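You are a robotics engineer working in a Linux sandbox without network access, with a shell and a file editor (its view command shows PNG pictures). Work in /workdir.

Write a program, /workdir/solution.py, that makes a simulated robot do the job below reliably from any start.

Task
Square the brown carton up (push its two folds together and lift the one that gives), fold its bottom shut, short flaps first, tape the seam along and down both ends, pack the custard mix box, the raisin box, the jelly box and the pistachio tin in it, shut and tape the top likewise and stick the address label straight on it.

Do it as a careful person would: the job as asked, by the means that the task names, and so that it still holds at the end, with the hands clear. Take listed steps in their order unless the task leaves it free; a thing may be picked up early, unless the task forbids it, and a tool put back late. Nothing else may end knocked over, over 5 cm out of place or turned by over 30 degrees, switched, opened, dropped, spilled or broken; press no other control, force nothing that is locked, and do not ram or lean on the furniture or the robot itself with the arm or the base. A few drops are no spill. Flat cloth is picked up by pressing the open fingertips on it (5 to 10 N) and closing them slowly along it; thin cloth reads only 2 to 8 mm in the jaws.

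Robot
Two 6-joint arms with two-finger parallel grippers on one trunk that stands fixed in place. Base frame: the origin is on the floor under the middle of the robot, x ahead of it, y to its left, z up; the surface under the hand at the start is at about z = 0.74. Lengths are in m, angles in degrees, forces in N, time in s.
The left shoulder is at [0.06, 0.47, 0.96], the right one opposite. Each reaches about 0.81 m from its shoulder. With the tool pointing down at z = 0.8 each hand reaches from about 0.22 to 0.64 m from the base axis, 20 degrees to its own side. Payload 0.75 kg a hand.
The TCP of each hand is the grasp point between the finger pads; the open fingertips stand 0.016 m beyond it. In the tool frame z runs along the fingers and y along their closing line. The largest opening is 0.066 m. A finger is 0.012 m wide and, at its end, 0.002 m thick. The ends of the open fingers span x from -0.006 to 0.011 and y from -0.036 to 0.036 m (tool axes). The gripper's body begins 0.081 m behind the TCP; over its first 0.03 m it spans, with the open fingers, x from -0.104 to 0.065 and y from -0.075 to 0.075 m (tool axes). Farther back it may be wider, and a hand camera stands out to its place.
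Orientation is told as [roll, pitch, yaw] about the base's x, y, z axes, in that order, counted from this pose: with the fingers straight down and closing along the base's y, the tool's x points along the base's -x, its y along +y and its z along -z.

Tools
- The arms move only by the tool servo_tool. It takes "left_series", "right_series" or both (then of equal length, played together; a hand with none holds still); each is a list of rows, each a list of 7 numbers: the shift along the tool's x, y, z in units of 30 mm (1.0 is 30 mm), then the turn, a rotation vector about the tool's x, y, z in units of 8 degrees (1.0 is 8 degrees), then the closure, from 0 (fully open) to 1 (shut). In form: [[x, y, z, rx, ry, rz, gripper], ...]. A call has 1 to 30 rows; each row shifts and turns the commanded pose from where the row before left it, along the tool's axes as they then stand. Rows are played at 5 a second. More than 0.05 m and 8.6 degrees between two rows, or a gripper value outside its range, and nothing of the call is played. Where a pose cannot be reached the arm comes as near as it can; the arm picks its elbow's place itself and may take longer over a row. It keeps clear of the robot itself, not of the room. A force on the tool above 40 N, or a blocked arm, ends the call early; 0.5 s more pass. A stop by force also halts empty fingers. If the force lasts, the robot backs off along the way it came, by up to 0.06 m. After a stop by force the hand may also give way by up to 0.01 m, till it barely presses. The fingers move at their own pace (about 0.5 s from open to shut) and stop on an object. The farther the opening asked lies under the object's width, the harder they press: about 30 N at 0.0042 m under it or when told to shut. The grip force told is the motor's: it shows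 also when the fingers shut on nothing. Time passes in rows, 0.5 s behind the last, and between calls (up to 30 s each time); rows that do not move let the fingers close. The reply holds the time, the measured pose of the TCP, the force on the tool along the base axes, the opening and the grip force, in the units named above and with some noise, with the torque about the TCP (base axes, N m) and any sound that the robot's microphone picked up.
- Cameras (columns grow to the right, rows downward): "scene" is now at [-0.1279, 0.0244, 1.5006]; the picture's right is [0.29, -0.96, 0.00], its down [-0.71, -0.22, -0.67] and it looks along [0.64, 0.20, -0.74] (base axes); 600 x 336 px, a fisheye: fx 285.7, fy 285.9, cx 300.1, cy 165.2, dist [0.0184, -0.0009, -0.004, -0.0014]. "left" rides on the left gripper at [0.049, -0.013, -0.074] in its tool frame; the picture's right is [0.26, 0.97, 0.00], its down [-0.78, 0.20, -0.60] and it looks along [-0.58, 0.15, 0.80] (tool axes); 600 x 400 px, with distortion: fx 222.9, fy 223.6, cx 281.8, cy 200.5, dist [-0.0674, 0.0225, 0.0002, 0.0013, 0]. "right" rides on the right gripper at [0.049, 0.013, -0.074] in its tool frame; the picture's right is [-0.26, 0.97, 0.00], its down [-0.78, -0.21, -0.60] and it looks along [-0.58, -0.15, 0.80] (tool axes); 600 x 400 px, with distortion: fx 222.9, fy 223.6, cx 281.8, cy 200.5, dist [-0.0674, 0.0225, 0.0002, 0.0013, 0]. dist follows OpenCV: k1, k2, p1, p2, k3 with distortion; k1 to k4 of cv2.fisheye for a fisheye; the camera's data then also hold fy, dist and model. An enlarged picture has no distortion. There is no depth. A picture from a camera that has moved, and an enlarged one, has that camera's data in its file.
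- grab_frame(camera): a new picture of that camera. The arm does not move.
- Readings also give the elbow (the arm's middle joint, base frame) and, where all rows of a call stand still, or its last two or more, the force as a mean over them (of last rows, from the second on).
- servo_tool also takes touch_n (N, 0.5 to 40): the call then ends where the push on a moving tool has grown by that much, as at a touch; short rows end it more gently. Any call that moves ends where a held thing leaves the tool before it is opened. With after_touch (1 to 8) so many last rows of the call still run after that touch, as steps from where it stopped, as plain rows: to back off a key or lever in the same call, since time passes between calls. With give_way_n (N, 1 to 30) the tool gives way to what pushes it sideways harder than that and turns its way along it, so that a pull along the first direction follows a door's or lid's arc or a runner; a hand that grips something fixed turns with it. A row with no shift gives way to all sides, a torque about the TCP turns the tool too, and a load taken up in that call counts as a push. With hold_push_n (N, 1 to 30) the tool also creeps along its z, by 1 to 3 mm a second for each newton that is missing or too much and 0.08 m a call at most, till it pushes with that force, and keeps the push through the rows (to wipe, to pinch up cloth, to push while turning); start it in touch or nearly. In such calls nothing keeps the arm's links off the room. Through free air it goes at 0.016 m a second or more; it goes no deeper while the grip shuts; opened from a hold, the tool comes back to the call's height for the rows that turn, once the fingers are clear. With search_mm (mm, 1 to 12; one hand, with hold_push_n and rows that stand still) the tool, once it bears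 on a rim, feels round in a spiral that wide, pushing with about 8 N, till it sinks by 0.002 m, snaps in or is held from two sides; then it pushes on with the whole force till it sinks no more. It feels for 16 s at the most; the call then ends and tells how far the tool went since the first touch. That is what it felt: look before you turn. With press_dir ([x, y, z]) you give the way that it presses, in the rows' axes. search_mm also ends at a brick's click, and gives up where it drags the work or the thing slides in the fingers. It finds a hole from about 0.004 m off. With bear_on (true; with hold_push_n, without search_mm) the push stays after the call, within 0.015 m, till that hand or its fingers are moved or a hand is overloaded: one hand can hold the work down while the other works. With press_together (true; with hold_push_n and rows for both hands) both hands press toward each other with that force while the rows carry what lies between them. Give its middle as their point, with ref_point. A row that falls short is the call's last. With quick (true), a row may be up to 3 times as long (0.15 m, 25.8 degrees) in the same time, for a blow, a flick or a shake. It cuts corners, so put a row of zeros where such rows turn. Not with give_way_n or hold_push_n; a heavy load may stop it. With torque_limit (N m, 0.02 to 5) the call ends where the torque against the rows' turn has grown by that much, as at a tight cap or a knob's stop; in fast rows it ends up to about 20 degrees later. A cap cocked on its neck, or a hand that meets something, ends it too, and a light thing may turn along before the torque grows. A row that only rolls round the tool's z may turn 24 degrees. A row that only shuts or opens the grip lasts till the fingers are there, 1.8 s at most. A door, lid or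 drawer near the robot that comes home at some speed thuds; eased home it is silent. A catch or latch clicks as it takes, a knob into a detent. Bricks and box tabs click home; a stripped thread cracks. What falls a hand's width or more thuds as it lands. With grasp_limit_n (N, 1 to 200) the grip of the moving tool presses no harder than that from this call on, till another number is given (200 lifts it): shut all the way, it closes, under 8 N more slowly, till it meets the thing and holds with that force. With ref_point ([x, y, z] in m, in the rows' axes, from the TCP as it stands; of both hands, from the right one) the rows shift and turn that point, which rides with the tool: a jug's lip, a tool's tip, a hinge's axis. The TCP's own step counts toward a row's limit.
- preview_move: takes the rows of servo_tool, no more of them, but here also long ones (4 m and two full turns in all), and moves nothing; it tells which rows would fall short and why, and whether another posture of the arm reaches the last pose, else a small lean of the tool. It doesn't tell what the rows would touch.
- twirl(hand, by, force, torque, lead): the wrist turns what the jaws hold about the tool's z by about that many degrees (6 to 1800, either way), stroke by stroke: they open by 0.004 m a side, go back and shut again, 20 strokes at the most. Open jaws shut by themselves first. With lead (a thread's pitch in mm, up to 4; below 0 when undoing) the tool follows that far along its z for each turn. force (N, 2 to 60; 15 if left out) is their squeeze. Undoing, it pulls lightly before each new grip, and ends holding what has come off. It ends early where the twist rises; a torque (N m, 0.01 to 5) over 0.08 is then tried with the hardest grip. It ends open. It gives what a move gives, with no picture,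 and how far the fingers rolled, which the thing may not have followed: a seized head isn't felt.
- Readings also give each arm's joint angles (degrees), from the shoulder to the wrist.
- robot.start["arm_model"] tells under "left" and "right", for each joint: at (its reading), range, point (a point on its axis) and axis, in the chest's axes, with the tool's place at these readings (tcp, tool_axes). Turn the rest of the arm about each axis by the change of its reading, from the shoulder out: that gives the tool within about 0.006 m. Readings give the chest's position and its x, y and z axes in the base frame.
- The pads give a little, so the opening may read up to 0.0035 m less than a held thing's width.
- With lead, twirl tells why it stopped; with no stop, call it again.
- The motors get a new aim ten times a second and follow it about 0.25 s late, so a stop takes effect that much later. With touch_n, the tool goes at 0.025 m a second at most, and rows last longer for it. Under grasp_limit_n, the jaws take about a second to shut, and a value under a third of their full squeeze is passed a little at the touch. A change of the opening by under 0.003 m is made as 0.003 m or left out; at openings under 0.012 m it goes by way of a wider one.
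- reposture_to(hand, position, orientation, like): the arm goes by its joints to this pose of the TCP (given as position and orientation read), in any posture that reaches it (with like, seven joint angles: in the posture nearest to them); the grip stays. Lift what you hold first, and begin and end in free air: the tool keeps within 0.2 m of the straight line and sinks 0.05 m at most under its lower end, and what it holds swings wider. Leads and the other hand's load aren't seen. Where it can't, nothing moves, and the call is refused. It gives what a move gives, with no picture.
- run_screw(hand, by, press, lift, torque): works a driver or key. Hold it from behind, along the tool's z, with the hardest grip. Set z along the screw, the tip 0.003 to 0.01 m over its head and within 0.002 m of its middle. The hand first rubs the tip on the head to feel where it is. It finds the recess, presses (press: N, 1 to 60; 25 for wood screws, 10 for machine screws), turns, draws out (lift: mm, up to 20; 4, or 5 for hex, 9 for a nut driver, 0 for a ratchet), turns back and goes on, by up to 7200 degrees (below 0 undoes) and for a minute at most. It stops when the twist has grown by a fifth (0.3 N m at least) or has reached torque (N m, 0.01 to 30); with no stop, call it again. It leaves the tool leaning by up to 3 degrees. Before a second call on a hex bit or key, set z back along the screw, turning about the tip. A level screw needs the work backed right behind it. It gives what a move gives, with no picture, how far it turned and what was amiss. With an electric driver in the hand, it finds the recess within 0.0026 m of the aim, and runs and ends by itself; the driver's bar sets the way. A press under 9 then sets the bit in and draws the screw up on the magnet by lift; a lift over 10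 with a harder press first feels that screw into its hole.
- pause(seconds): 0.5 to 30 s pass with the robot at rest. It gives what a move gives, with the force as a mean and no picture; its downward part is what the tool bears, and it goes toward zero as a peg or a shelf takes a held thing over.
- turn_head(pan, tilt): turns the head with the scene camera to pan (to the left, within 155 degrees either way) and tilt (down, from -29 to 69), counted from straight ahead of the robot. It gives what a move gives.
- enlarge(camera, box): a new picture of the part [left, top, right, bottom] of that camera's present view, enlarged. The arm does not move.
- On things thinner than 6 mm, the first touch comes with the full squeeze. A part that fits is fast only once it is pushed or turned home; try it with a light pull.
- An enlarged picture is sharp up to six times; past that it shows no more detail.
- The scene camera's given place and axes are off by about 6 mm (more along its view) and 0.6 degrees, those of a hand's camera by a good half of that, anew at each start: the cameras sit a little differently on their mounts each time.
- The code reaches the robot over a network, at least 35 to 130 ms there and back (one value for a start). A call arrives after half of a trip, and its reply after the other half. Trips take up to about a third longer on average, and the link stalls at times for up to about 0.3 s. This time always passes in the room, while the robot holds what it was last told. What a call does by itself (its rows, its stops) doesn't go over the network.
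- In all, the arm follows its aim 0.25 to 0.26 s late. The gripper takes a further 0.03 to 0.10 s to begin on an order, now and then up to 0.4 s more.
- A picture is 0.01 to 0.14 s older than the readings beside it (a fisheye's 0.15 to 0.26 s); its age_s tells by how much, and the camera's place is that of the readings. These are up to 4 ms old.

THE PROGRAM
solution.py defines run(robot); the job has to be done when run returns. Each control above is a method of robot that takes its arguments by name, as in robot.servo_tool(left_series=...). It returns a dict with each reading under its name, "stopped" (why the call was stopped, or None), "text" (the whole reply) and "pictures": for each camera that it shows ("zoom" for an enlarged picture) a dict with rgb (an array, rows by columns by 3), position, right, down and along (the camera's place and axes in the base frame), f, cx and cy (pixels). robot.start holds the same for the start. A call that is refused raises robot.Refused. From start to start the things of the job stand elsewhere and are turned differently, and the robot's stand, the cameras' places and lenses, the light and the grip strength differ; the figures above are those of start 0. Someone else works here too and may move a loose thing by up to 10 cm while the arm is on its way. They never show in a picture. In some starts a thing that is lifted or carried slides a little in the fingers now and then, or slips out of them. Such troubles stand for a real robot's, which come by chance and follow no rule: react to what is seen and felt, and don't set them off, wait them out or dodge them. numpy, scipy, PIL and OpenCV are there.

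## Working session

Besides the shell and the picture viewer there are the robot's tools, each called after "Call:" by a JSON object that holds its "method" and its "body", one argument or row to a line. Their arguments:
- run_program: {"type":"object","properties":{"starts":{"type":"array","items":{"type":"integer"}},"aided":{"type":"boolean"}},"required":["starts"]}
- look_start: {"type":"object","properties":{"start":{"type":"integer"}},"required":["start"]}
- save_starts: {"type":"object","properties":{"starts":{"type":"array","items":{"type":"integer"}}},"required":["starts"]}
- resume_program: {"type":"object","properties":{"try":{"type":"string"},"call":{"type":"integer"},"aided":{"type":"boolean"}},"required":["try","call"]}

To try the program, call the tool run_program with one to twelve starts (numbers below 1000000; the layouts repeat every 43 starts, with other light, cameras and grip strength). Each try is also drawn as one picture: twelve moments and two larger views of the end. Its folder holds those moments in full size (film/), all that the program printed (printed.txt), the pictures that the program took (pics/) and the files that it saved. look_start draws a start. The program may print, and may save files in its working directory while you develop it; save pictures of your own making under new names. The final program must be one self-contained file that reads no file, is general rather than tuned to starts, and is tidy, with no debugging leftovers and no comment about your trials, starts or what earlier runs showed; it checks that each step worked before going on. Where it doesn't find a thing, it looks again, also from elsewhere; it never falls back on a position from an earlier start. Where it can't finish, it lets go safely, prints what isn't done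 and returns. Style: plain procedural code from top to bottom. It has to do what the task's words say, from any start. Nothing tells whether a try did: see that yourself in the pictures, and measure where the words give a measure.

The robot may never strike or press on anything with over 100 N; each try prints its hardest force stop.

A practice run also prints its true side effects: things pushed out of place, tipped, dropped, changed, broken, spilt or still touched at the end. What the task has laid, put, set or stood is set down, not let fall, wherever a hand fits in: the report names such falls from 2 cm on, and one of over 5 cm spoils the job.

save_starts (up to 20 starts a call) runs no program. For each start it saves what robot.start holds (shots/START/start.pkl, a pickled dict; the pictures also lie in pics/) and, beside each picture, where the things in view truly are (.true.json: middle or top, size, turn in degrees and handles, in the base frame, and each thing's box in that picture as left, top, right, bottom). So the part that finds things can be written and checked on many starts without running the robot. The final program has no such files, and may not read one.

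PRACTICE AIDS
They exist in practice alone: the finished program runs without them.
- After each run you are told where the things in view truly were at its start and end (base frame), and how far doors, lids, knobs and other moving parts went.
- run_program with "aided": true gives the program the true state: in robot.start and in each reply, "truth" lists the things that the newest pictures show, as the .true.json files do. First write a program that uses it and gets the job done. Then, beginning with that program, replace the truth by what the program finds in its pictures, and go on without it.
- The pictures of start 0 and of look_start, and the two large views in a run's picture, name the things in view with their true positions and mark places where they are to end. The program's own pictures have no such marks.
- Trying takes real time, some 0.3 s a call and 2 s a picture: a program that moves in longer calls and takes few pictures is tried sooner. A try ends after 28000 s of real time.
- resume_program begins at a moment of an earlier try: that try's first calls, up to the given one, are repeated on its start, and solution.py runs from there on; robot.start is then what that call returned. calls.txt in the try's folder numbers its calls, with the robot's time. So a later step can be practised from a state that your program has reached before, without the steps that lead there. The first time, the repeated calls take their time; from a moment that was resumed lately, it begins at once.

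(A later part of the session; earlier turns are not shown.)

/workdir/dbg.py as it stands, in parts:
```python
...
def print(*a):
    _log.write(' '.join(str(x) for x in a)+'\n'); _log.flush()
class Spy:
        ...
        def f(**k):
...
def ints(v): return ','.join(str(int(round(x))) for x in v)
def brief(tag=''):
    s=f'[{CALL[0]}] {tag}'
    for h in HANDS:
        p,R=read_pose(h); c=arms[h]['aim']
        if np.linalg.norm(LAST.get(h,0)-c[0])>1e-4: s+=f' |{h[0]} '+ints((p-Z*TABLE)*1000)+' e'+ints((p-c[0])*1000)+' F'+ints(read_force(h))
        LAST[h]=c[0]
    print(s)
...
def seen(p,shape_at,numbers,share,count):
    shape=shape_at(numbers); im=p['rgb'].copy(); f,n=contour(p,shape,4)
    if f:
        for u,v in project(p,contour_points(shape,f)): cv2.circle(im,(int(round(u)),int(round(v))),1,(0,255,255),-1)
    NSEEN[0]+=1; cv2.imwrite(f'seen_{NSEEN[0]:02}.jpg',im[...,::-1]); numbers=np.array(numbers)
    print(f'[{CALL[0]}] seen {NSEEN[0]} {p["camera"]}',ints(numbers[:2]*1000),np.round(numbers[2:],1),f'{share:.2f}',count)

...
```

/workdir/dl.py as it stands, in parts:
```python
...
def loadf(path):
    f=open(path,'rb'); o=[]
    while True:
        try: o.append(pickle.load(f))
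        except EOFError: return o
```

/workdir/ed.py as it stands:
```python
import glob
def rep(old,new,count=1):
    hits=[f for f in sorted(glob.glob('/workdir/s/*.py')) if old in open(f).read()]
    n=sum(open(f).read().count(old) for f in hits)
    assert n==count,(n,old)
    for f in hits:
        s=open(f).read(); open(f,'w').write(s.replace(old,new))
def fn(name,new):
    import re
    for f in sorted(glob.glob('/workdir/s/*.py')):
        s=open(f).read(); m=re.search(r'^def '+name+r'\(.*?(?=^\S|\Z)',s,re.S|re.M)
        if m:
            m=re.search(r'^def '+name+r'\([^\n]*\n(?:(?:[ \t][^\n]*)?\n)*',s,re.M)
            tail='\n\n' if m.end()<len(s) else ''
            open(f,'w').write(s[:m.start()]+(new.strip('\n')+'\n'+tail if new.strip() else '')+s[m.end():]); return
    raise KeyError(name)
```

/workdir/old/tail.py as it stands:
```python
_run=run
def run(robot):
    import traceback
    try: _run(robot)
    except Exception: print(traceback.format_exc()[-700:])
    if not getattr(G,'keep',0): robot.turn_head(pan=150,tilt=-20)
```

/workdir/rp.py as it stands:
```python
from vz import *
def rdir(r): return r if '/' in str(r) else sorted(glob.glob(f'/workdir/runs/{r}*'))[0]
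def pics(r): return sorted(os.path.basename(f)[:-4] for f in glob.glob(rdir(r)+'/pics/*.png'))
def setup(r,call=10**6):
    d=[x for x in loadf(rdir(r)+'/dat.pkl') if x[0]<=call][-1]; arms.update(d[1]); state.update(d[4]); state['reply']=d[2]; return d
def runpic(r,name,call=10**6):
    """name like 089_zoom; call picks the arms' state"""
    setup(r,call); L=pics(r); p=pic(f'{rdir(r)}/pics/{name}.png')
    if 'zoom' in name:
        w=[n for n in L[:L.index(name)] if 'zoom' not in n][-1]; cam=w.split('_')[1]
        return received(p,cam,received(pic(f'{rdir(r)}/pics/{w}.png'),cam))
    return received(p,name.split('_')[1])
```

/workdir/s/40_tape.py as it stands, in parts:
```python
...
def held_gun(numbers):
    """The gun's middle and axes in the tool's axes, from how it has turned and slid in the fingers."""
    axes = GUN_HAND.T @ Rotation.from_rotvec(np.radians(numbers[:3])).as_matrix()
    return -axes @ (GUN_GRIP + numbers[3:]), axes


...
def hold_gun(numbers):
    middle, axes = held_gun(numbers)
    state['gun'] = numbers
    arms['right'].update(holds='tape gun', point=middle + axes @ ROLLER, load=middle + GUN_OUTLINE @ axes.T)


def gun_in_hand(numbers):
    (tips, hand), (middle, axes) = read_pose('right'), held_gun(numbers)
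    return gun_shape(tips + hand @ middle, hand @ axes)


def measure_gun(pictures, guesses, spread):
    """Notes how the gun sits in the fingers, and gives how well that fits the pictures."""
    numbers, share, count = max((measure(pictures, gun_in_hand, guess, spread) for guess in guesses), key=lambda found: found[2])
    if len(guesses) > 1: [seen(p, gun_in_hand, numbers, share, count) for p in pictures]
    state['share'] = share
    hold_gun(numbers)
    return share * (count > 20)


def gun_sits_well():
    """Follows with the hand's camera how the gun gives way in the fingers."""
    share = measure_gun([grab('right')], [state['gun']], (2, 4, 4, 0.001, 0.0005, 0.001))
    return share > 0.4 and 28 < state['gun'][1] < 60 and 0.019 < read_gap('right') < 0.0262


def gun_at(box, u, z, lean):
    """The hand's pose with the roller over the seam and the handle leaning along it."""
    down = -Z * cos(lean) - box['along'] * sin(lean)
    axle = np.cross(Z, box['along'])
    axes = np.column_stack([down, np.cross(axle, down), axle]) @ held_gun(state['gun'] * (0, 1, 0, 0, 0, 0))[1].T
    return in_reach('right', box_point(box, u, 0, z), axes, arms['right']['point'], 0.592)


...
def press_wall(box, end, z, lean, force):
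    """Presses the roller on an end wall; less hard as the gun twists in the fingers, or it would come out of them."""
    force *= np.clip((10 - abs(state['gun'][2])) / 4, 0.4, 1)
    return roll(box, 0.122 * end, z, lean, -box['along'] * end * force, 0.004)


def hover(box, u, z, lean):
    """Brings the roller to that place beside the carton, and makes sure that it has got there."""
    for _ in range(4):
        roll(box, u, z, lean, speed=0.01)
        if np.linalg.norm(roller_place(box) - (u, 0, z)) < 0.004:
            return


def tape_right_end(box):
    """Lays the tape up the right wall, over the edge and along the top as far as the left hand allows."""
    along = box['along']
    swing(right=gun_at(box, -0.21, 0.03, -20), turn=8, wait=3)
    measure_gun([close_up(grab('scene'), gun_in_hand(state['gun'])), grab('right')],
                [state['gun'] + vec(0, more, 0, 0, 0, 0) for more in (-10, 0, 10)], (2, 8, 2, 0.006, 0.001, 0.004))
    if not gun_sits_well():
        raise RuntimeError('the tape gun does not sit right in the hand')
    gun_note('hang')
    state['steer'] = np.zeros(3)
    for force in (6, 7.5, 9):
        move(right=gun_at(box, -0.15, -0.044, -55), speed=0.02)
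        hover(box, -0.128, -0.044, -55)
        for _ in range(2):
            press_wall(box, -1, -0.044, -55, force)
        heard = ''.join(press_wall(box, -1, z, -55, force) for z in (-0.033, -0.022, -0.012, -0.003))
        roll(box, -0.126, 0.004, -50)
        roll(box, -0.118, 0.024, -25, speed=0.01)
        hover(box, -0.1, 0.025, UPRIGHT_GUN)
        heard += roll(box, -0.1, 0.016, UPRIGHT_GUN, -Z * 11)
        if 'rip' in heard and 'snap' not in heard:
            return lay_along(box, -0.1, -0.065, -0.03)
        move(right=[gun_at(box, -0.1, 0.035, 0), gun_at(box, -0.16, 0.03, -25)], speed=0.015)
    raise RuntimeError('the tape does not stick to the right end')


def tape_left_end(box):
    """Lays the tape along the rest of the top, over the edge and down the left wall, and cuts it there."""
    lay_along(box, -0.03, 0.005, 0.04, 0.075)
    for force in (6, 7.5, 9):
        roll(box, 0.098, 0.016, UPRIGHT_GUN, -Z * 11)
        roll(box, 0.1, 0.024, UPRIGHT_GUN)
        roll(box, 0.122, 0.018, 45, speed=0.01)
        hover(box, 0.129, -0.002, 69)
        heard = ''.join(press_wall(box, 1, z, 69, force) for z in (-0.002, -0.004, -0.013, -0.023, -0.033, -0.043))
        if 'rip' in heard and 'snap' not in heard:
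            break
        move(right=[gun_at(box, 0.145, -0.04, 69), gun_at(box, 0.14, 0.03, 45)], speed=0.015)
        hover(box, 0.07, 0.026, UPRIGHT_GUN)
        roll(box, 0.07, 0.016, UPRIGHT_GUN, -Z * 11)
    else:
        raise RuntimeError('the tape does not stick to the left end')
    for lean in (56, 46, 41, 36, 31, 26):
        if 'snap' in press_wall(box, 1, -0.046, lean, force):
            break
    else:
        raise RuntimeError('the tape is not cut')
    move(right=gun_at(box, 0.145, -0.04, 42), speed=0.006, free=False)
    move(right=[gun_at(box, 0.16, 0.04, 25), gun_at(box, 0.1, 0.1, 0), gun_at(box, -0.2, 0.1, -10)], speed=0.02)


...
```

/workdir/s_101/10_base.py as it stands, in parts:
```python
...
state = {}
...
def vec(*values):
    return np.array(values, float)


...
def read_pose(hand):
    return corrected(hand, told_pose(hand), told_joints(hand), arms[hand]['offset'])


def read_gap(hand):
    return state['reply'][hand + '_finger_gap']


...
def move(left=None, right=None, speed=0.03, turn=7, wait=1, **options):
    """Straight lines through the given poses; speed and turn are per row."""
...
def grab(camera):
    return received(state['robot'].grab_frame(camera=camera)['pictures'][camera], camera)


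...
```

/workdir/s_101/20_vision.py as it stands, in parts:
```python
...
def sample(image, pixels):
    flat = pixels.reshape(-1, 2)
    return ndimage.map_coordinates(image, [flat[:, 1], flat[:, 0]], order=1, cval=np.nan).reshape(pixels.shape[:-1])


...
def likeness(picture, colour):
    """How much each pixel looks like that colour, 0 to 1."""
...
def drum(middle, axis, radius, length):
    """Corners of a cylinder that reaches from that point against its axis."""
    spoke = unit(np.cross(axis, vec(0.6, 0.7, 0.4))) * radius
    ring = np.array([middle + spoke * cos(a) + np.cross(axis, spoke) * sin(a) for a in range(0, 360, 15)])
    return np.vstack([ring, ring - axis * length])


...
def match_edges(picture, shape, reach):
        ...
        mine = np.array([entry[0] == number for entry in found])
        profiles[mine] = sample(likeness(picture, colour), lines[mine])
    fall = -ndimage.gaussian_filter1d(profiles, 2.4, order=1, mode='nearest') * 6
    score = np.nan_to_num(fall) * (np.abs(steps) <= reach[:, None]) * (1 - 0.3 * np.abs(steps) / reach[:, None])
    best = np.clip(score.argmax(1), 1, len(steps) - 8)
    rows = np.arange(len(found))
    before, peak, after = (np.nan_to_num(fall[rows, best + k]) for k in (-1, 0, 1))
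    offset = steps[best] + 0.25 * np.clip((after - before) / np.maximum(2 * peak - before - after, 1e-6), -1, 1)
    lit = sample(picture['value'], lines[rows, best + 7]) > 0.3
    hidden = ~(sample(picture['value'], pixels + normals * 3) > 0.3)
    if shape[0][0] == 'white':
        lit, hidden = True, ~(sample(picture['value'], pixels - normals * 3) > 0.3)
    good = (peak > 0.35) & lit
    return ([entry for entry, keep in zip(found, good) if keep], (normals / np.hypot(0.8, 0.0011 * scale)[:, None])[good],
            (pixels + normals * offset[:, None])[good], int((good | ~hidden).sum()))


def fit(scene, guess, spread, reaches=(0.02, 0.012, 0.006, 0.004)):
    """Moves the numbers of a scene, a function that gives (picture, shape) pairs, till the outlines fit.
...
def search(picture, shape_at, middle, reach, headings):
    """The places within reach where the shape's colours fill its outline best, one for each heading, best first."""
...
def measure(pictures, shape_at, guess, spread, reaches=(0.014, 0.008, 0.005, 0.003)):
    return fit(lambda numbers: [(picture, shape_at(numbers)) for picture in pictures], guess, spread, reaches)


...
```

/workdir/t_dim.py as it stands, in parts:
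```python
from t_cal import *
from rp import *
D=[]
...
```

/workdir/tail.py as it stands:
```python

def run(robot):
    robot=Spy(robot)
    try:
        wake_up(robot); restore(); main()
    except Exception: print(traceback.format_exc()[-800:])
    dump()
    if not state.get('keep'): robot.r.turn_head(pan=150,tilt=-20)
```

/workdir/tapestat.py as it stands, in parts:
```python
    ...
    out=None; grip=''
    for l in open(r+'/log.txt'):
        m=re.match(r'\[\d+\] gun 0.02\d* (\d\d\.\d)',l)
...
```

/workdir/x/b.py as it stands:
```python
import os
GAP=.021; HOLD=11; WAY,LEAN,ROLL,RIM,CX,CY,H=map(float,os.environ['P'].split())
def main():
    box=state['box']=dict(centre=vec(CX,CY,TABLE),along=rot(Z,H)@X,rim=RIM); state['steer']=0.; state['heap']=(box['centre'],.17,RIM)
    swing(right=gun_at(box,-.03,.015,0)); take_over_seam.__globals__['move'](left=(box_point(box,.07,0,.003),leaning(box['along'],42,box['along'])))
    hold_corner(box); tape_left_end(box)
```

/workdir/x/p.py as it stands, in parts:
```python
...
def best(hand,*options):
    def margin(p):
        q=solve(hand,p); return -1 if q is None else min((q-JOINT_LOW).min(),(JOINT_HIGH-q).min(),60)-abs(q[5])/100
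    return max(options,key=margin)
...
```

View /workdir/v/m.png

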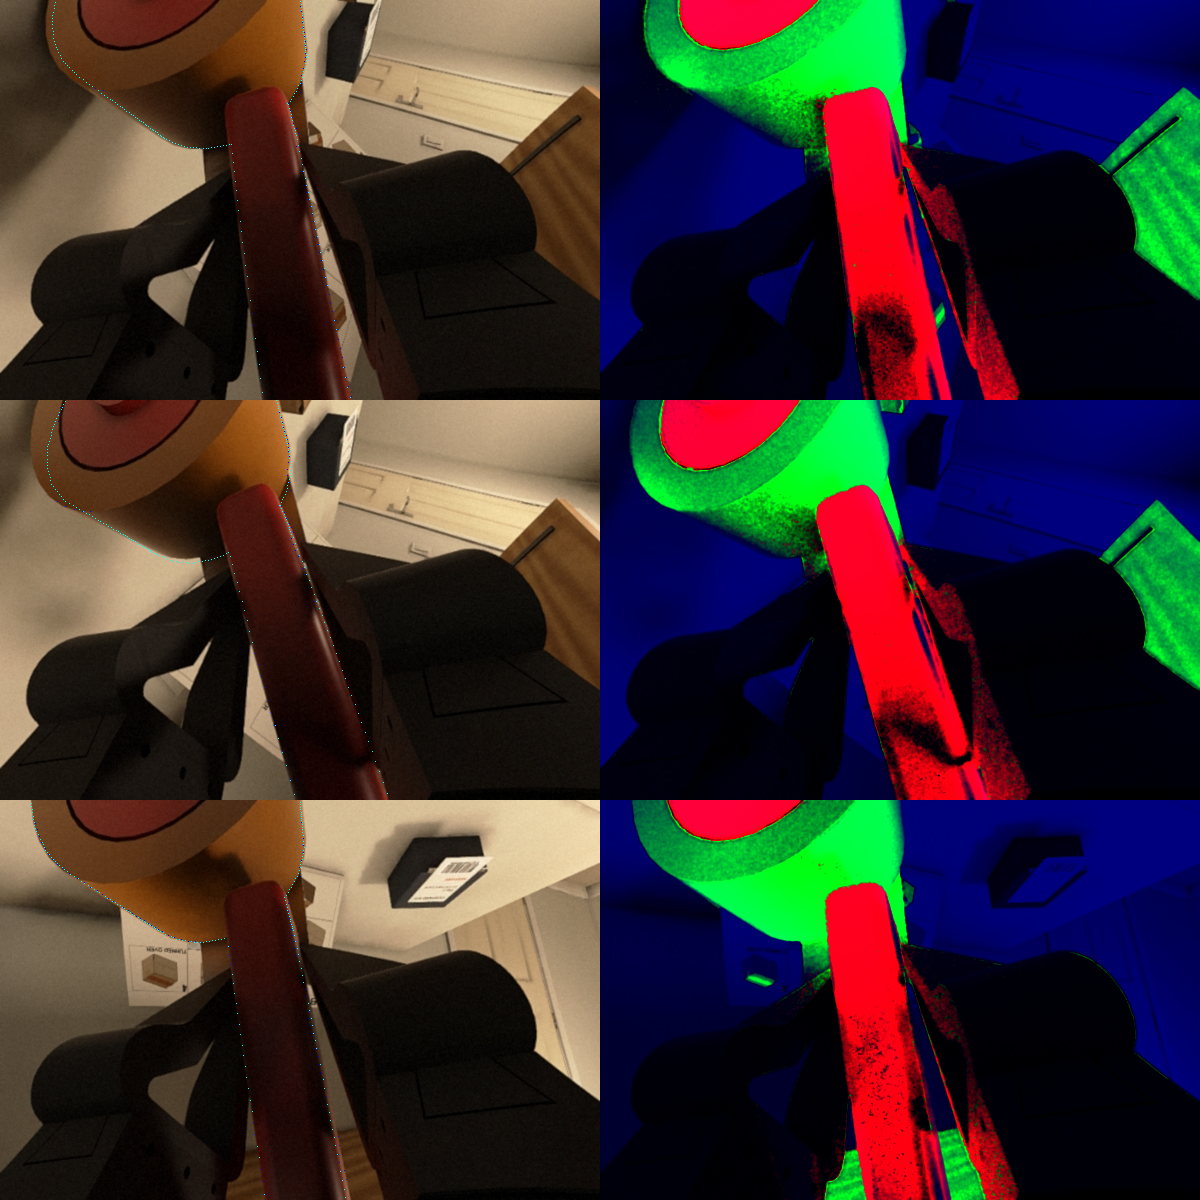

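```bash
cd /workdir && cat > /tmp/t.py <<'E'
from rp import *
import re,sys
def hub(numbers,rad=0.036,zz=0.027):
    (tips, hand), (middle, axes) = read_pose('right'), held_gun(numbers)
    m,A=tips+hand@middle,hand@axes
    return [('red',drum(m+A@vec(0.0364,0.0096,zz),A[:,2],rad,0.0005)),gun_in_hand(numbers)[1]]
def bright(p): return dict(p,red=likeness(p,'red'),orange=likeness(p,'orange'),value=np.ones_like(p['value']))
for r,N in (('104_start54',16),('103_start2',14)):
    log=[l for l in open(rdir(r)+'/log.txt') if 'dR=' in l and 'hang' not in l]
    names=[n for n in pics(r) if n.endswith('right')]
    if r[:3]=='104': names=names[-len(log)-1:-1] if len(names)>0 and 0 else names[-len(log):]
    else: names=names[-14:]; log=log[-14:]
    cur={}
    for n,l in zip(names,log):
        call=int(l[1:l.index(']')])+(r[:3]=='103')
        p=bright(runpic(r,n,call)); g=state['gun'].copy()
        if r[:3]=='104': ref=[x for x in loadf(rdir(r)+'/dat.pkl') if x[0]<=call][-1][4]['gun']
        else: ref=g
        dR=vec(*map(float,re.search(r'dR=(\S+)',l).group(1).split(',')))
        s=f"{n[:3]} truth y{ref[1]+dR[1]:.0f} z{ref[2]*.93+dR[2]:.0f} "
        for key,scene in (('roll',lambda x:[(p,gun_in_hand(x))]),('hub',lambda x:[(p,hub(x))]),('both',lambda x:[(p,hub(x)),(p,gun_in_hand(x))])):
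            nums,share,count=fit(scene,cur.get(key,g),(2,4,4,0.001,0.0005,0.001),(0.014,0.008,0.005,0.003)); cur[key]=nums
            s+=f"| {key} {ints(nums*(1,1,1,1e3,1e3,1e3)):16} {share:.2f} {count:3} "
        print(s)
E
sed -i 's/^from rp import \*/from rp import *\ndef ints(v): return ",".join(str(int(round(x))) for x in v)/' /tmp/t.py; PYTHONPATH=.:$PYTHONPATH python3 /tmp/t.py
```

```text
627 truth y45 z1 | roll 0,44,0,4,1,2     0.69  83 | hub 0,45,1,3,1,2     0.84  85 | both 0,44,0,4,1,2     0.74 165 
629 truth y45 z3 | roll 1,44,4,4,1,2     0.67  83 | hub 1,45,4,3,1,2     0.84  87 | both 1,45,4,3,1,1     0.73 165 
631 truth y45 z7 | roll 2,44,6,4,1,2     0.58  65 | hub 2,45,6,2,1,1     0.84  77 | both 2,45,6,3,1,1     0.68 138 
633 truth y45 z8 | roll 1,45,8,4,1,1     0.61  77 | hub 1,45,9,2,1,1     0.87  92 | both 1,45,9,3,1,0     0.73 169 
635 truth y45 z8 | roll 1,46,9,4,1,1     0.57  63 | hub 1,46,9,2,0,1     0.85  91 | both 1,45,9,3,1,0     0.74 172 
637 truth y44 z8 | roll 2,46,8,4,1,1     0.56  62 | hub 2,46,9,2,1,1     0.81  87 | both 1,45,9,3,1,0     0.69 160 
639 truth y44 z8 | roll 2,46,9,4,1,1     0.58  64 | hub 2,46,9,2,0,1     0.85  91 | both 0,45,9,3,1,0     0.71 164 
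641 truth y46 z7 | roll 2,46,8,4,1,1     0.58  64 | hub 2,46,9,2,0,1     0.90  85 | both 1,45,8,3,1,0     0.72 168 
643 truth y45 z1 | roll 2,47,1,4,1,1     0.68  80 | hub 2,47,2,2,0,0     0.86  86 | both 0,46,2,2,1,0     0.78 171 
645 truth y46 z0 | roll 1,45,-1,3,1,1    0.75  90 | hub 1,46,1,2,0,0     0.84  84 | both 0,45,1,2,1,0     0.76 168 
647 truth y45 z0 | roll 1,44,-1,2,0,1    0.72  87 | hub 1,47,1,2,0,1     0.84  83 | both 0,45,1,1,1,1     0.80 176 
649 truth y43 z1 | roll 1,42,-1,2,0,1    0.78  95 | hub 2,44,1,1,0,1     0.79  78 | both 0,42,0,1,1,1     0.78 174 
653 truth y44 z-0 | roll 0,43,0,2,1,1     0.68  83 | hub 1,45,1,1,0,1     0.82  82 | both 0,43,0,1,1,1     0.76 169 
655 truth y44 z-0 | roll 1,43,0,2,1,1     0.64  77 | hub 1,45,1,1,0,1     0.81  80 | both 0,42,0,1,1,1     0.71 157 
657 truth y44 z1 | roll 0,43,0,2,1,1     0.66  80 | hub 1,44,1,1,0,1     0.81  82 | both 0,43,0,1,1,1     0.75 166 
659 truth y44 z7 | roll 2,43,8,1,0,1     0.65  74 | hub 2,44,8,0,0,0     0.82  76 | both 2,43,8,1,1,0     0.74 151 
848 truth y45 z1 | roll 0,43,1,2,0,-4    0.85 108 | hub 1,43,1,1,0,-4    0.90  93 | both 0,43,1,1,0,-4    0.87 201 
850 truth y42 z-1 | roll 0,42,-1,2,0,-4   0.81 100 | hub 1,43,-1,1,0,-5   0.92  95 | both 0,42,-1,1,0,-5   0.88 200 
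852 truth y41 z-1 | roll 1,40,-2,1,0,-4   0.84 107 | hub 1,41,-2,1,0,-5   0.89  91 | both 1,40,-2,1,0,-5   0.84 191 
854 truth y41 z-2 | roll 0,40,-2,1,0,-4   0.79  98 | hub 0,41,-2,1,0,-4   0.86  86 | both 0,41,-2,1,0,-4   0.78 176 
856 truth y44 z-1 | roll 0,40,-2,1,0,-4   0.85 105 | hub 0,41,-1,1,-1,-5  0.91  95 | both 0,41,-2,1,0,-5   0.87 197 
858 truth y44 z-5 | roll -1,40,-5,2,0,-4  0.74  91 | hub -1,41,-5,1,-1,-4 0.93  93 | both -1,41,-5,1,0,-5  0.81 178 
860 truth y41 z-5 | roll -1,40,-6,2,0,-4  0.77  96 | hub 0,41,-5,1,-1,-4  0.85  86 | both -1,41,-5,1,0,-5  0.80 177 
862 truth y43 z-2 | roll 0,42,-2,2,0,-4   0.86 107 | hub 0,43,-1,1,-1,-4  0.84  86 | both 0,43,-1,1,0,-4   0.84 191 
864 truth y44 z-1 | roll 0,43,-1,2,0,-4   0.89 111 | hub 1,44,-1,1,-1,-4  0.89  92 | both 0,43,-1,1,0,-4   0.91 206 
866 truth y41 z-5 | roll 0,40,-6,2,0,-4   0.80  99 | hub 0,42,-6,1,-1,-4  0.95  95 | both 0,40,-6,2,0,-5   0.87 190 
868 truth y39 z-7 | roll 1,38,-8,2,0,-4   0.78  99 | hub 1,39,-7,1,-1,-4  0.92  93 | both 1,39,-7,1,0,-5   0.84 192 
870 truth y43 z-3 | roll 0,43,-3,2,0,-4   0.88 108 | hub 0,43,-2,1,-1,-3  0.85  87 | both 0,43,-2,2,0,-4   0.87 195 
872 truth y44 z-2 | roll 0,43,-2,2,0,-4   0.92 113 | hub 0,44,-2,0,-1,-4  0.93  95 | both 0,43,-2,2,0,-4   0.90 205 
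874 truth y39 z-6 | roll 0,41,-6,2,-1,-4  0.80  98 | hub 0,42,-5,1,-1,-4  0.89  90 | both 0,41,-6,2,0,-5   0.86 189 
```

```bash
cd /workdir && cat > /tmp/e.py <<'E'
from ed import *
rep('''    lit = sample(picture['value'], lines[rows, best + 7]) > 0.3
    hidden = ~(sample(picture['value'], pixels + normals * 3) > 0.3)
    if shape[0][0] == 'white':
        lit, hidden = True, ~(sample(picture['value'], pixels - normals * 3) > 0.3)
''','''    dark = picture.get('dark', 0.3)    # What is darker is taken for a robot arm in front of the shape.
    lit = sample(picture['value'], lines[rows, best + 7]) > dark
    hidden = ~(sample(picture['value'], pixels + normals * 3) > dark)
    if shape[0][0] == 'white':
        lit, hidden = True, ~(sample(picture['value'], pixels - normals * 3) > dark)
''')
fn('gun_shape','''
def gun_shape(middle, axes, hub=False):
    """The handle and the roll of tape, or only the red hub of that."""
    x, y, z = axes.T
    handle = np.array([middle + x * a + y * b + z * c
                       for a in (-0.1525, -0.0255) for b in (-0.0273, -0.0066) for c in (-0.014, 0.016)])
    colour, radius, width = ('red', 0.036, 0.0005) if hub else ('orange', 0.0525, 0.0485)
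    return [(colour, drum(middle + x * 0.0364 + y * 0.0096 + z * 0.027, z, radius, width)), ('red', handle)]
''')
fn('gun_in_hand','''
def gun_in_hand(numbers, hub=False):
    (tips, hand), (middle, axes) = read_pose('right'), held_gun(numbers)
    return gun_shape(tips + hand @ middle, hand @ axes, hub)
''')
fn('measure_gun','''
def measure_gun(pictures, guesses, spread):
    """Notes how the gun sits in the fingers, from the guess that comes to fit the pictures best."""
    hold_gun(max((measure(pictures, gun_in_hand, guess, spread) for guess in guesses), key=lambda found: found[2])[0])
    for p in pictures: seen(p, gun_in_hand, state['gun'], 0, 0)
''')
fn('gun_sits_well','''
def gun_sits_well():
    """Follows with the hand's camera how the gun gives way in the fingers."""
    picture = dict(grab('right'), dark=-1)
    numbers, share, count = fit(lambda numbers: [(picture, gun_in_hand(numbers, hub)) for hub in (False, True)],
                                state['gun'], (2, 4, 4, 0.001, 0.0005, 0.001), (0.014, 0.008, 0.005, 0.003))
    brief('', state.update(share=share))
    hold_gun(numbers)
    return share > 0.45 and count > 40 and 28 < numbers[1] < 60 and 0.019 < read_gap('right') < 0.0262
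''')
rep('''        move(right=gun_at(box, -0.15, -0.044, -55), speed=0.02)
        hover(box, -0.128, -0.044, -55)
        for _ in range(2):
            press_wall(box, -1, -0.044, -55, force)
        heard = ''.join(press_wall(box, -1, z, -55, force) for z in (-0.033, -0.022, -0.012, -0.003))
''','''        move(right=gun_at(box, -0.15, -0.04, -55), speed=0.02)
        hover(box, -0.128, -0.04, -55)
        for z in (-0.038, -0.04, -0.032):
            press_wall(box, -1, z, -55, force)
        heard = ''.join(press_wall(box, -1, z, -55, force) for z in (-0.022, -0.012, -0.003))
''')
rep("for z in (-0.002, -0.004, -0.013, -0.023, -0.033, -0.043))","for z in (-0.002, -0.004, -0.013, -0.022, -0.031, -0.04))")
rep("        if 'snap' in press_wall(box, 1, -0.046, lean, force):","        if press_wall(box, 1, -0.041, lean, force).endswith('snap'):")
rep("    for force in (6, 7.5, 9):","    for force in (5.5, 7, 8.5):",2)
E
PYTHONPATH=.:$PYTHONPATH python3 /tmp/e.py && sed -i "s/^def brief(tag=''):/def brief(tag='',*quiet):\n    if quiet: return/" dbg.py && ./b.py k,q 101_start54 564
```

```text
resume 101_start54 564
```

Call:
{"method": "resume_program", "body": {
  "try": "101_start54",
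  "call": 564,
  "aided": true
}}

```text
start 54: the program ran to its end; ended at 1215 s after 98 calls; force stops 0; side effects: none; picture: runs/105_start54/film.png
truly, at the start (base frame, m): brown carton middle [0.452, -0.134, 0.742], turned -104.0 degrees; custard mix box middle [0.288, 0.095, 0.771], turned -87.0 degrees; brown carton inside top [0.406, -0.123, 0.818], turned -104.0 degrees; raisin box middle [0.398, 0.09, 0.765], turned -87.0 degrees; jelly box middle [0.398, 0.21, 0.764], turned -3.0 degrees; pistachio tin middle [0.288, 0.22, 0.771], turned -90.0 degrees; address label middle [0.571, 0.067, 0.815], turned -70.0 degrees; brown carton front bottom flap middle [0.363, -0.112, 0.742], turned to 0.0 degrees (shut 90.0, open 0.0); brown carton left bottom flap middle [0.374, -0.084, 0.748], turned to 0.0 degrees (shut 90.0, open 0.0); brown carton left wall middle [0.459, -0.105, 0.748], turned to 2.0 degrees (shut 90.0, open 0.0); brown carton back bottom flap middle [0.328, -0.258, 0.751], turned to 0.0 degrees (shut 90.0, open 0.0); brown carton back wall middle [0.416, -0.28, 0.751], turned to 178.0 degrees (shut 90.0, open 0.0); brown carton left top flap middle [0.544, -0.126, 0.748], turned to 0.0 degrees (shut 90.0, open 0.0); brown carton front top flap middle [0.541, -0.156, 0.742], turned to 0.0 degrees (shut 90.0, open 0.0); brown carton back top flap middle [0.505, -0.301, 0.751], turned to 0.0 degrees (shut 90.0, open 0.0); goods board middle [0.348, 0.15, 0.745], turned -90.0 degrees
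truly, at the end (base frame, m): brown carton middle [0.435, -0.184, 0.795], turned -59.0 degrees; address label middle [0.571, 0.067, 0.815], turned -70.0 degrees; red tape gun middle [0.483, -0.538, 0.769], turned 35.0 degrees; brown carton right top flap middle [0.404, -0.281, 0.844], turned to 90.0 degrees (shut 90.0, open 0.0); brown carton right wall middle [0.423, -0.314, 0.795], turned to 90.7 degrees (shut 90.0, open 0.0); brown carton back top flap middle [0.334, -0.241, 0.848], turned to 90.2 degrees (shut 90.0, open 0.0); goods board middle [0.348, 0.15, 0.745], turned -90.0 degrees; brown carton back wall middle [0.302, -0.261, 0.795], turned to 89.3 degrees (shut 90.0, open 0.0)
truly, parts that move: brown carton front bottom flap turns from 90 (shut) to 0 (open) degrees: 0 at the start, 0 to 0 on the way, 0 at the end; brown carton left bottom flap turns from 90 (shut) to 0 (open) degrees: 0 at the start, 0 to 89.7 on the way, 89.7 at the end; brown carton left wall turns from 90 (shut) to 0 (open) degrees: 2 at the start, 2 to 90.8 on the way, 90.7 at the end; brown carton back bottom flap turns from 90 (shut) to 0 (open) degrees: 0 at the start, 0 to 0 on the way, 0 at the end; brown carton back wall turns from 90 (shut) to 0 (open) degrees: 178 at the start, 89.2 to 178 on the way, 89.3 at the end; brown carton left top flap turns from 90 (shut) to 0 (open) degrees: 0 at the start, 0 to 90 on the way, 90 at the end; brown carton front top flap turns from 90 (shut) to 0 (open) degrees: 0 at the start, 0 to 90.3 on the way, 90.3 at the end; brown carton back top flap turns from 90 (shut) to 0 (open) degrees: 0 at the start, 0 to 90.3 on the way, 90.2 at the end
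```

```bash
cd /workdir && cut -c1-160 $(ls -d runs/1* | tail -1)/log.txt | sed 's/ c=.*,-2\(..\)$/ \1/'
```

```text
[4] seen 1 scene 498,45677 [0.5 0.  0.  0. ] 0.00 0
[4] seen 2 right 498,45677 [0.5 0.  0.  0. ] 0.00 0
[5] hang true=-210,-4,28 dR=1,1,0 22
[8] -0.128 -0.040 L-55 F0.0  -128,-3,-42 g21.8 n=0,44,0,4,1,2 s=0.7 st=0,0,2 true=-123,-2,-46 dR=0,1,1 22
[10] -0.122 -0.038 L-55 F5.5 rip -125,0,-44 g22.4 n=1,44,3,3,1,2 s=0.7 st=0,0,1 true=-121,0,-47 dR=0,1,0 22
[12] -0.122 -0.040 L-55 F5.5  -124,-1,-45 g23.0 n=2,45,5,3,1,1 s=0.7 st=0,1,0 true=-120,1,-48 dR=0,1,0 22
[14] -0.122 -0.032 L-55 F5.5  -125,-1,-41 g23.4 n=2,45,7,3,1,1 s=0.7 st=0,3,2 true=-121,-1,-43 dR=1,0,0 22
[16] -0.122 -0.022 L-55 F3.6 rip -125,1,-23 g23.4 n=2,46,8,3,1,1 s=0.7 st=0,3,2 true=-121,-2,-26 dR=0,0,0 22
[18] -0.122 -0.012 L-55 F3.3 rip -125,1,-12 g23.4 n=2,46,8,3,1,1 s=0.7 st=0,2,3 true=-120,-1,-14 dR=1,0,0 22
[20] -0.122 -0.003 L-55 F3.3  -125,1,-3 g23.4 n=2,46,8,3,1,1 s=0.7 st=0,2,3 true=-121,-1,-6 dR=0,0,0 22
[22] -0.126 0.004 L-50 F0.0  -123,1,8 g23.0 n=2,46,6,3,1,1 s=0.7 st=0,1,2 true=-119,1,5 dR=0,0,0 22
[24] -0.118 0.024 L-25 F0.0  -107,4,36 g21.8 n=1,46,1,2,1,1 s=0.8 st=1,1,-1 true=-102,-4,34 dR=-2,-2,0 22
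[26] -0.100 0.025 L9 F0.0  -91,-3,30 g21.8 n=0,45,0,2,1,1 s=0.8 st=-3,0,-4 true=-91,-6,26 dR=-2,0,1 22
[28] -0.100 0.025 L9 F0.0  -98,0,27 g21.8 n=0,44,0,2,1,2 s=0.8 st=-4,-1,-5 true=-97,0,25 dR=-1,1,0 22
[30] -0.100 0.016 L9 F11.0 rip -97,-4,17 g21.8 n=0,44,0,2,0,2 s=0.8 st=-5,0,-5 true=-96,-2,15 dR=1,1,1 22
[32] -0.065 0.016 L9 F11.0 rip -74,-7,17 g21.8 n=0,42,0,1,0,2 s=0.8 st=0,2,-5 true=-72,-6,14 dR=-1,1,1 22
[34] -0.074 0.024 L9 F0.0 rip -69,2,24 g21.8 n=0,43,0,1,0,2 s=0.8 st=-4,1,-5 true=-66,1,22 dR=-1,0,0 22
[36] -0.065 0.024 L9 F0.0  -65,-2,20 g21.8 n=0,43,0,1,0,2 s=0.8 st=-4,2,-3 true=-61,-5,19 dR=-2,1,0 22
[38] -0.065 0.016 L9 F11.0  -66,-2,16 g21.8 n=0,42,0,1,0,2 s=0.8 st=-4,1,-3 true=-63,-2,15 dR=1,1,0 22
[40] -0.030 0.016 L9 F11.0 rip -43,-4,16 g21.8 n=1,41,1,1,0,2 s=0.7 st=3,3,-3 true=-41,-4,14 dR=0,1,1 22
[46] 0.005 0.016 L9 F11.0 rip, rip 3,-1,17 g21.8 n=1,40,1,2,0,2 s=0.8 st=4,2,-3 true=4,0,14 dR=0,1,1 22
[48] 0.040 0.016 L9 F11.0 rip 41,-1,17 g21.8 n=0,39,1,2,0,2 s=0.8 st=5,0,-3 true=42,-1,15 dR=-2,1,1 22
[50] 0.075 0.016 L9 F11.0 rip 74,-1,17 g21.8 n=0,39,1,2,0,3 s=0.8 st=5,0,-3 true=75,-2,14 dR=0,0,1 22
[52] 0.098 0.016 L9 F11.0 rip 97,0,17 g21.8 n=0,38,1,2,0,3 s=0.8 st=5,-1,-3 true=98,-1,14 dR=-1,1,1 22
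[54] 0.100 0.024 L9 F0.0  113,-2,24 g21.8 n=1,38,0,1,0,3 s=0.7 st=-2,0,-3 true=115,-5,22 dR=-2,0,0 22
[56] 0.122 0.018 L45 F0.0  130,2,12 g21.8 n=1,39,0,2,-1,3 s=0.7 st=-6,1,1 true=133,-3,9 dR=-1,0,0 22
[58] 0.129 -0.002 L69 F0.0  130,0,-9 g21.8 n=2,38,-1,2,-1,3 s=0.7 st=-7,0,5 true=132,-6,-10 dR=-3,0,1 22
[60] 0.129 -0.002 L69 F0.0  127,-2,-8 g21.8 n=2,37,-1,2,-1,2 s=0.7 st=-5,0,9 true=128,-6,-10 dR=-3,0,0 22
[62] 0.129 -0.002 L69 F0.0  128,-1,-4 g21.8 n=2,37,-1,2,-1,2 s=0.7 st=-5,0,10 true=129,-5,-5 dR=-3,0,0 22
[64] 0.122 -0.002 L69 F5.5  119,1,-8 g22.7 n=2,37,-4,1,-1,2 s=0.7 st=-5,0,8 true=120,-5,-10 dR=-3,0,0 22
[66] 0.122 -0.004 L69 F5.5  119,-1,-10 g23.4 n=2,37,-7,1,-1,2 s=0.8 st=-5,0,7 true=121,-4,-13 dR=-3,1,0 22
[68] 0.122 -0.013 L69 F3.9 rip 119,1,-16 g23.7 n=2,37,-8,1,-1,2 s=0.8 st=-5,0,7 true=121,-2,-19 dR=-3,0,0 22
[70] 0.122 -0.022 L69 F2.2  119,2,-21 g23.7 n=2,37,-8,1,-1,1 s=0.8 st=-5,-1,6 true=122,-2,-24 dR=-3,0,0 22
[72] 0.122 -0.031 L69 F2.2  119,2,-27 g23.7 n=2,37,-8,1,-1,1 s=0.7 st=-5,-2,4 true=120,-4,-30 dR=-3,-1,0 22
[74] 0.122 -0.040 L69 F2.2  119,1,-41 g23.7 n=2,38,-8,1,-1,1 s=0.8 st=-5,-2,5 true=120,-5,-43 dR=-3,-1,0 22
[76] 0.122 -0.041 L56 F2.3  119,-4,-42 g23.7 n=1,37,-8,1,-1,1 s=0.7 st=-5,-1,5 true=120,-9,-44 dR=-3,0,0 22
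[78] 0.122 -0.041 L46 F2.3 snap 121,1,-41 g23.7 n=1,37,-8,0,0,1 s=0.7 st=-5,-1,4 true=123,-3,-43 dR=-2,0,0 22
[83] lay down n=1,43,0,1,-1,1 s=0.8 true=-195,28,130 dR=1,3,1 22
[93] seen 3 scene 371,-224 [120.9  -2.4] 0.80 150
  tape 0.42 [1.2 1.2 1.1 1.1 1.2 1.1 1.1 1.1 1.2 1.1 1.2 1.1 1.2 1.1]
  tape 0.47 [0.7 0.7 0.7 0.7 0.7]
  tape 0.51 [0.9 0.9 0.9 0.9 0.9]
True
```

```bash
cd /workdir && cat > lastview.sh <<'E'
#!/bin/bash
R=${1:-$(ls -d runs/1* | tail -1)}
python3 - "$R" <<'P'
import sys,glob,cv2,numpy as np
r=sys.argv[1]
z=sorted(glob.glob(r+'/pics/*_zoom.png'),key=lambda f:int(f.split('/')[-1].split('_')[0]))[-1]; h=sorted(glob.glob(r+'/pics/*_right.png'),key=lambda f:int(f.split('/')[-1].split('_')[0]))[-1]
a=cv2.imread(z); b=cv2.imread(h)[50:350,150:450]
a=cv2.resize(a,(500,500)); b=cv2.resize(b,(500,500))
cv2.imwrite('/workdir/v/m.png',(255*(np.hstack([a,b])/255)**.7).astype(np.uint8))
P
E
chmod +x lastview.sh; ./lastview.sh
```

```text
(no output)
```

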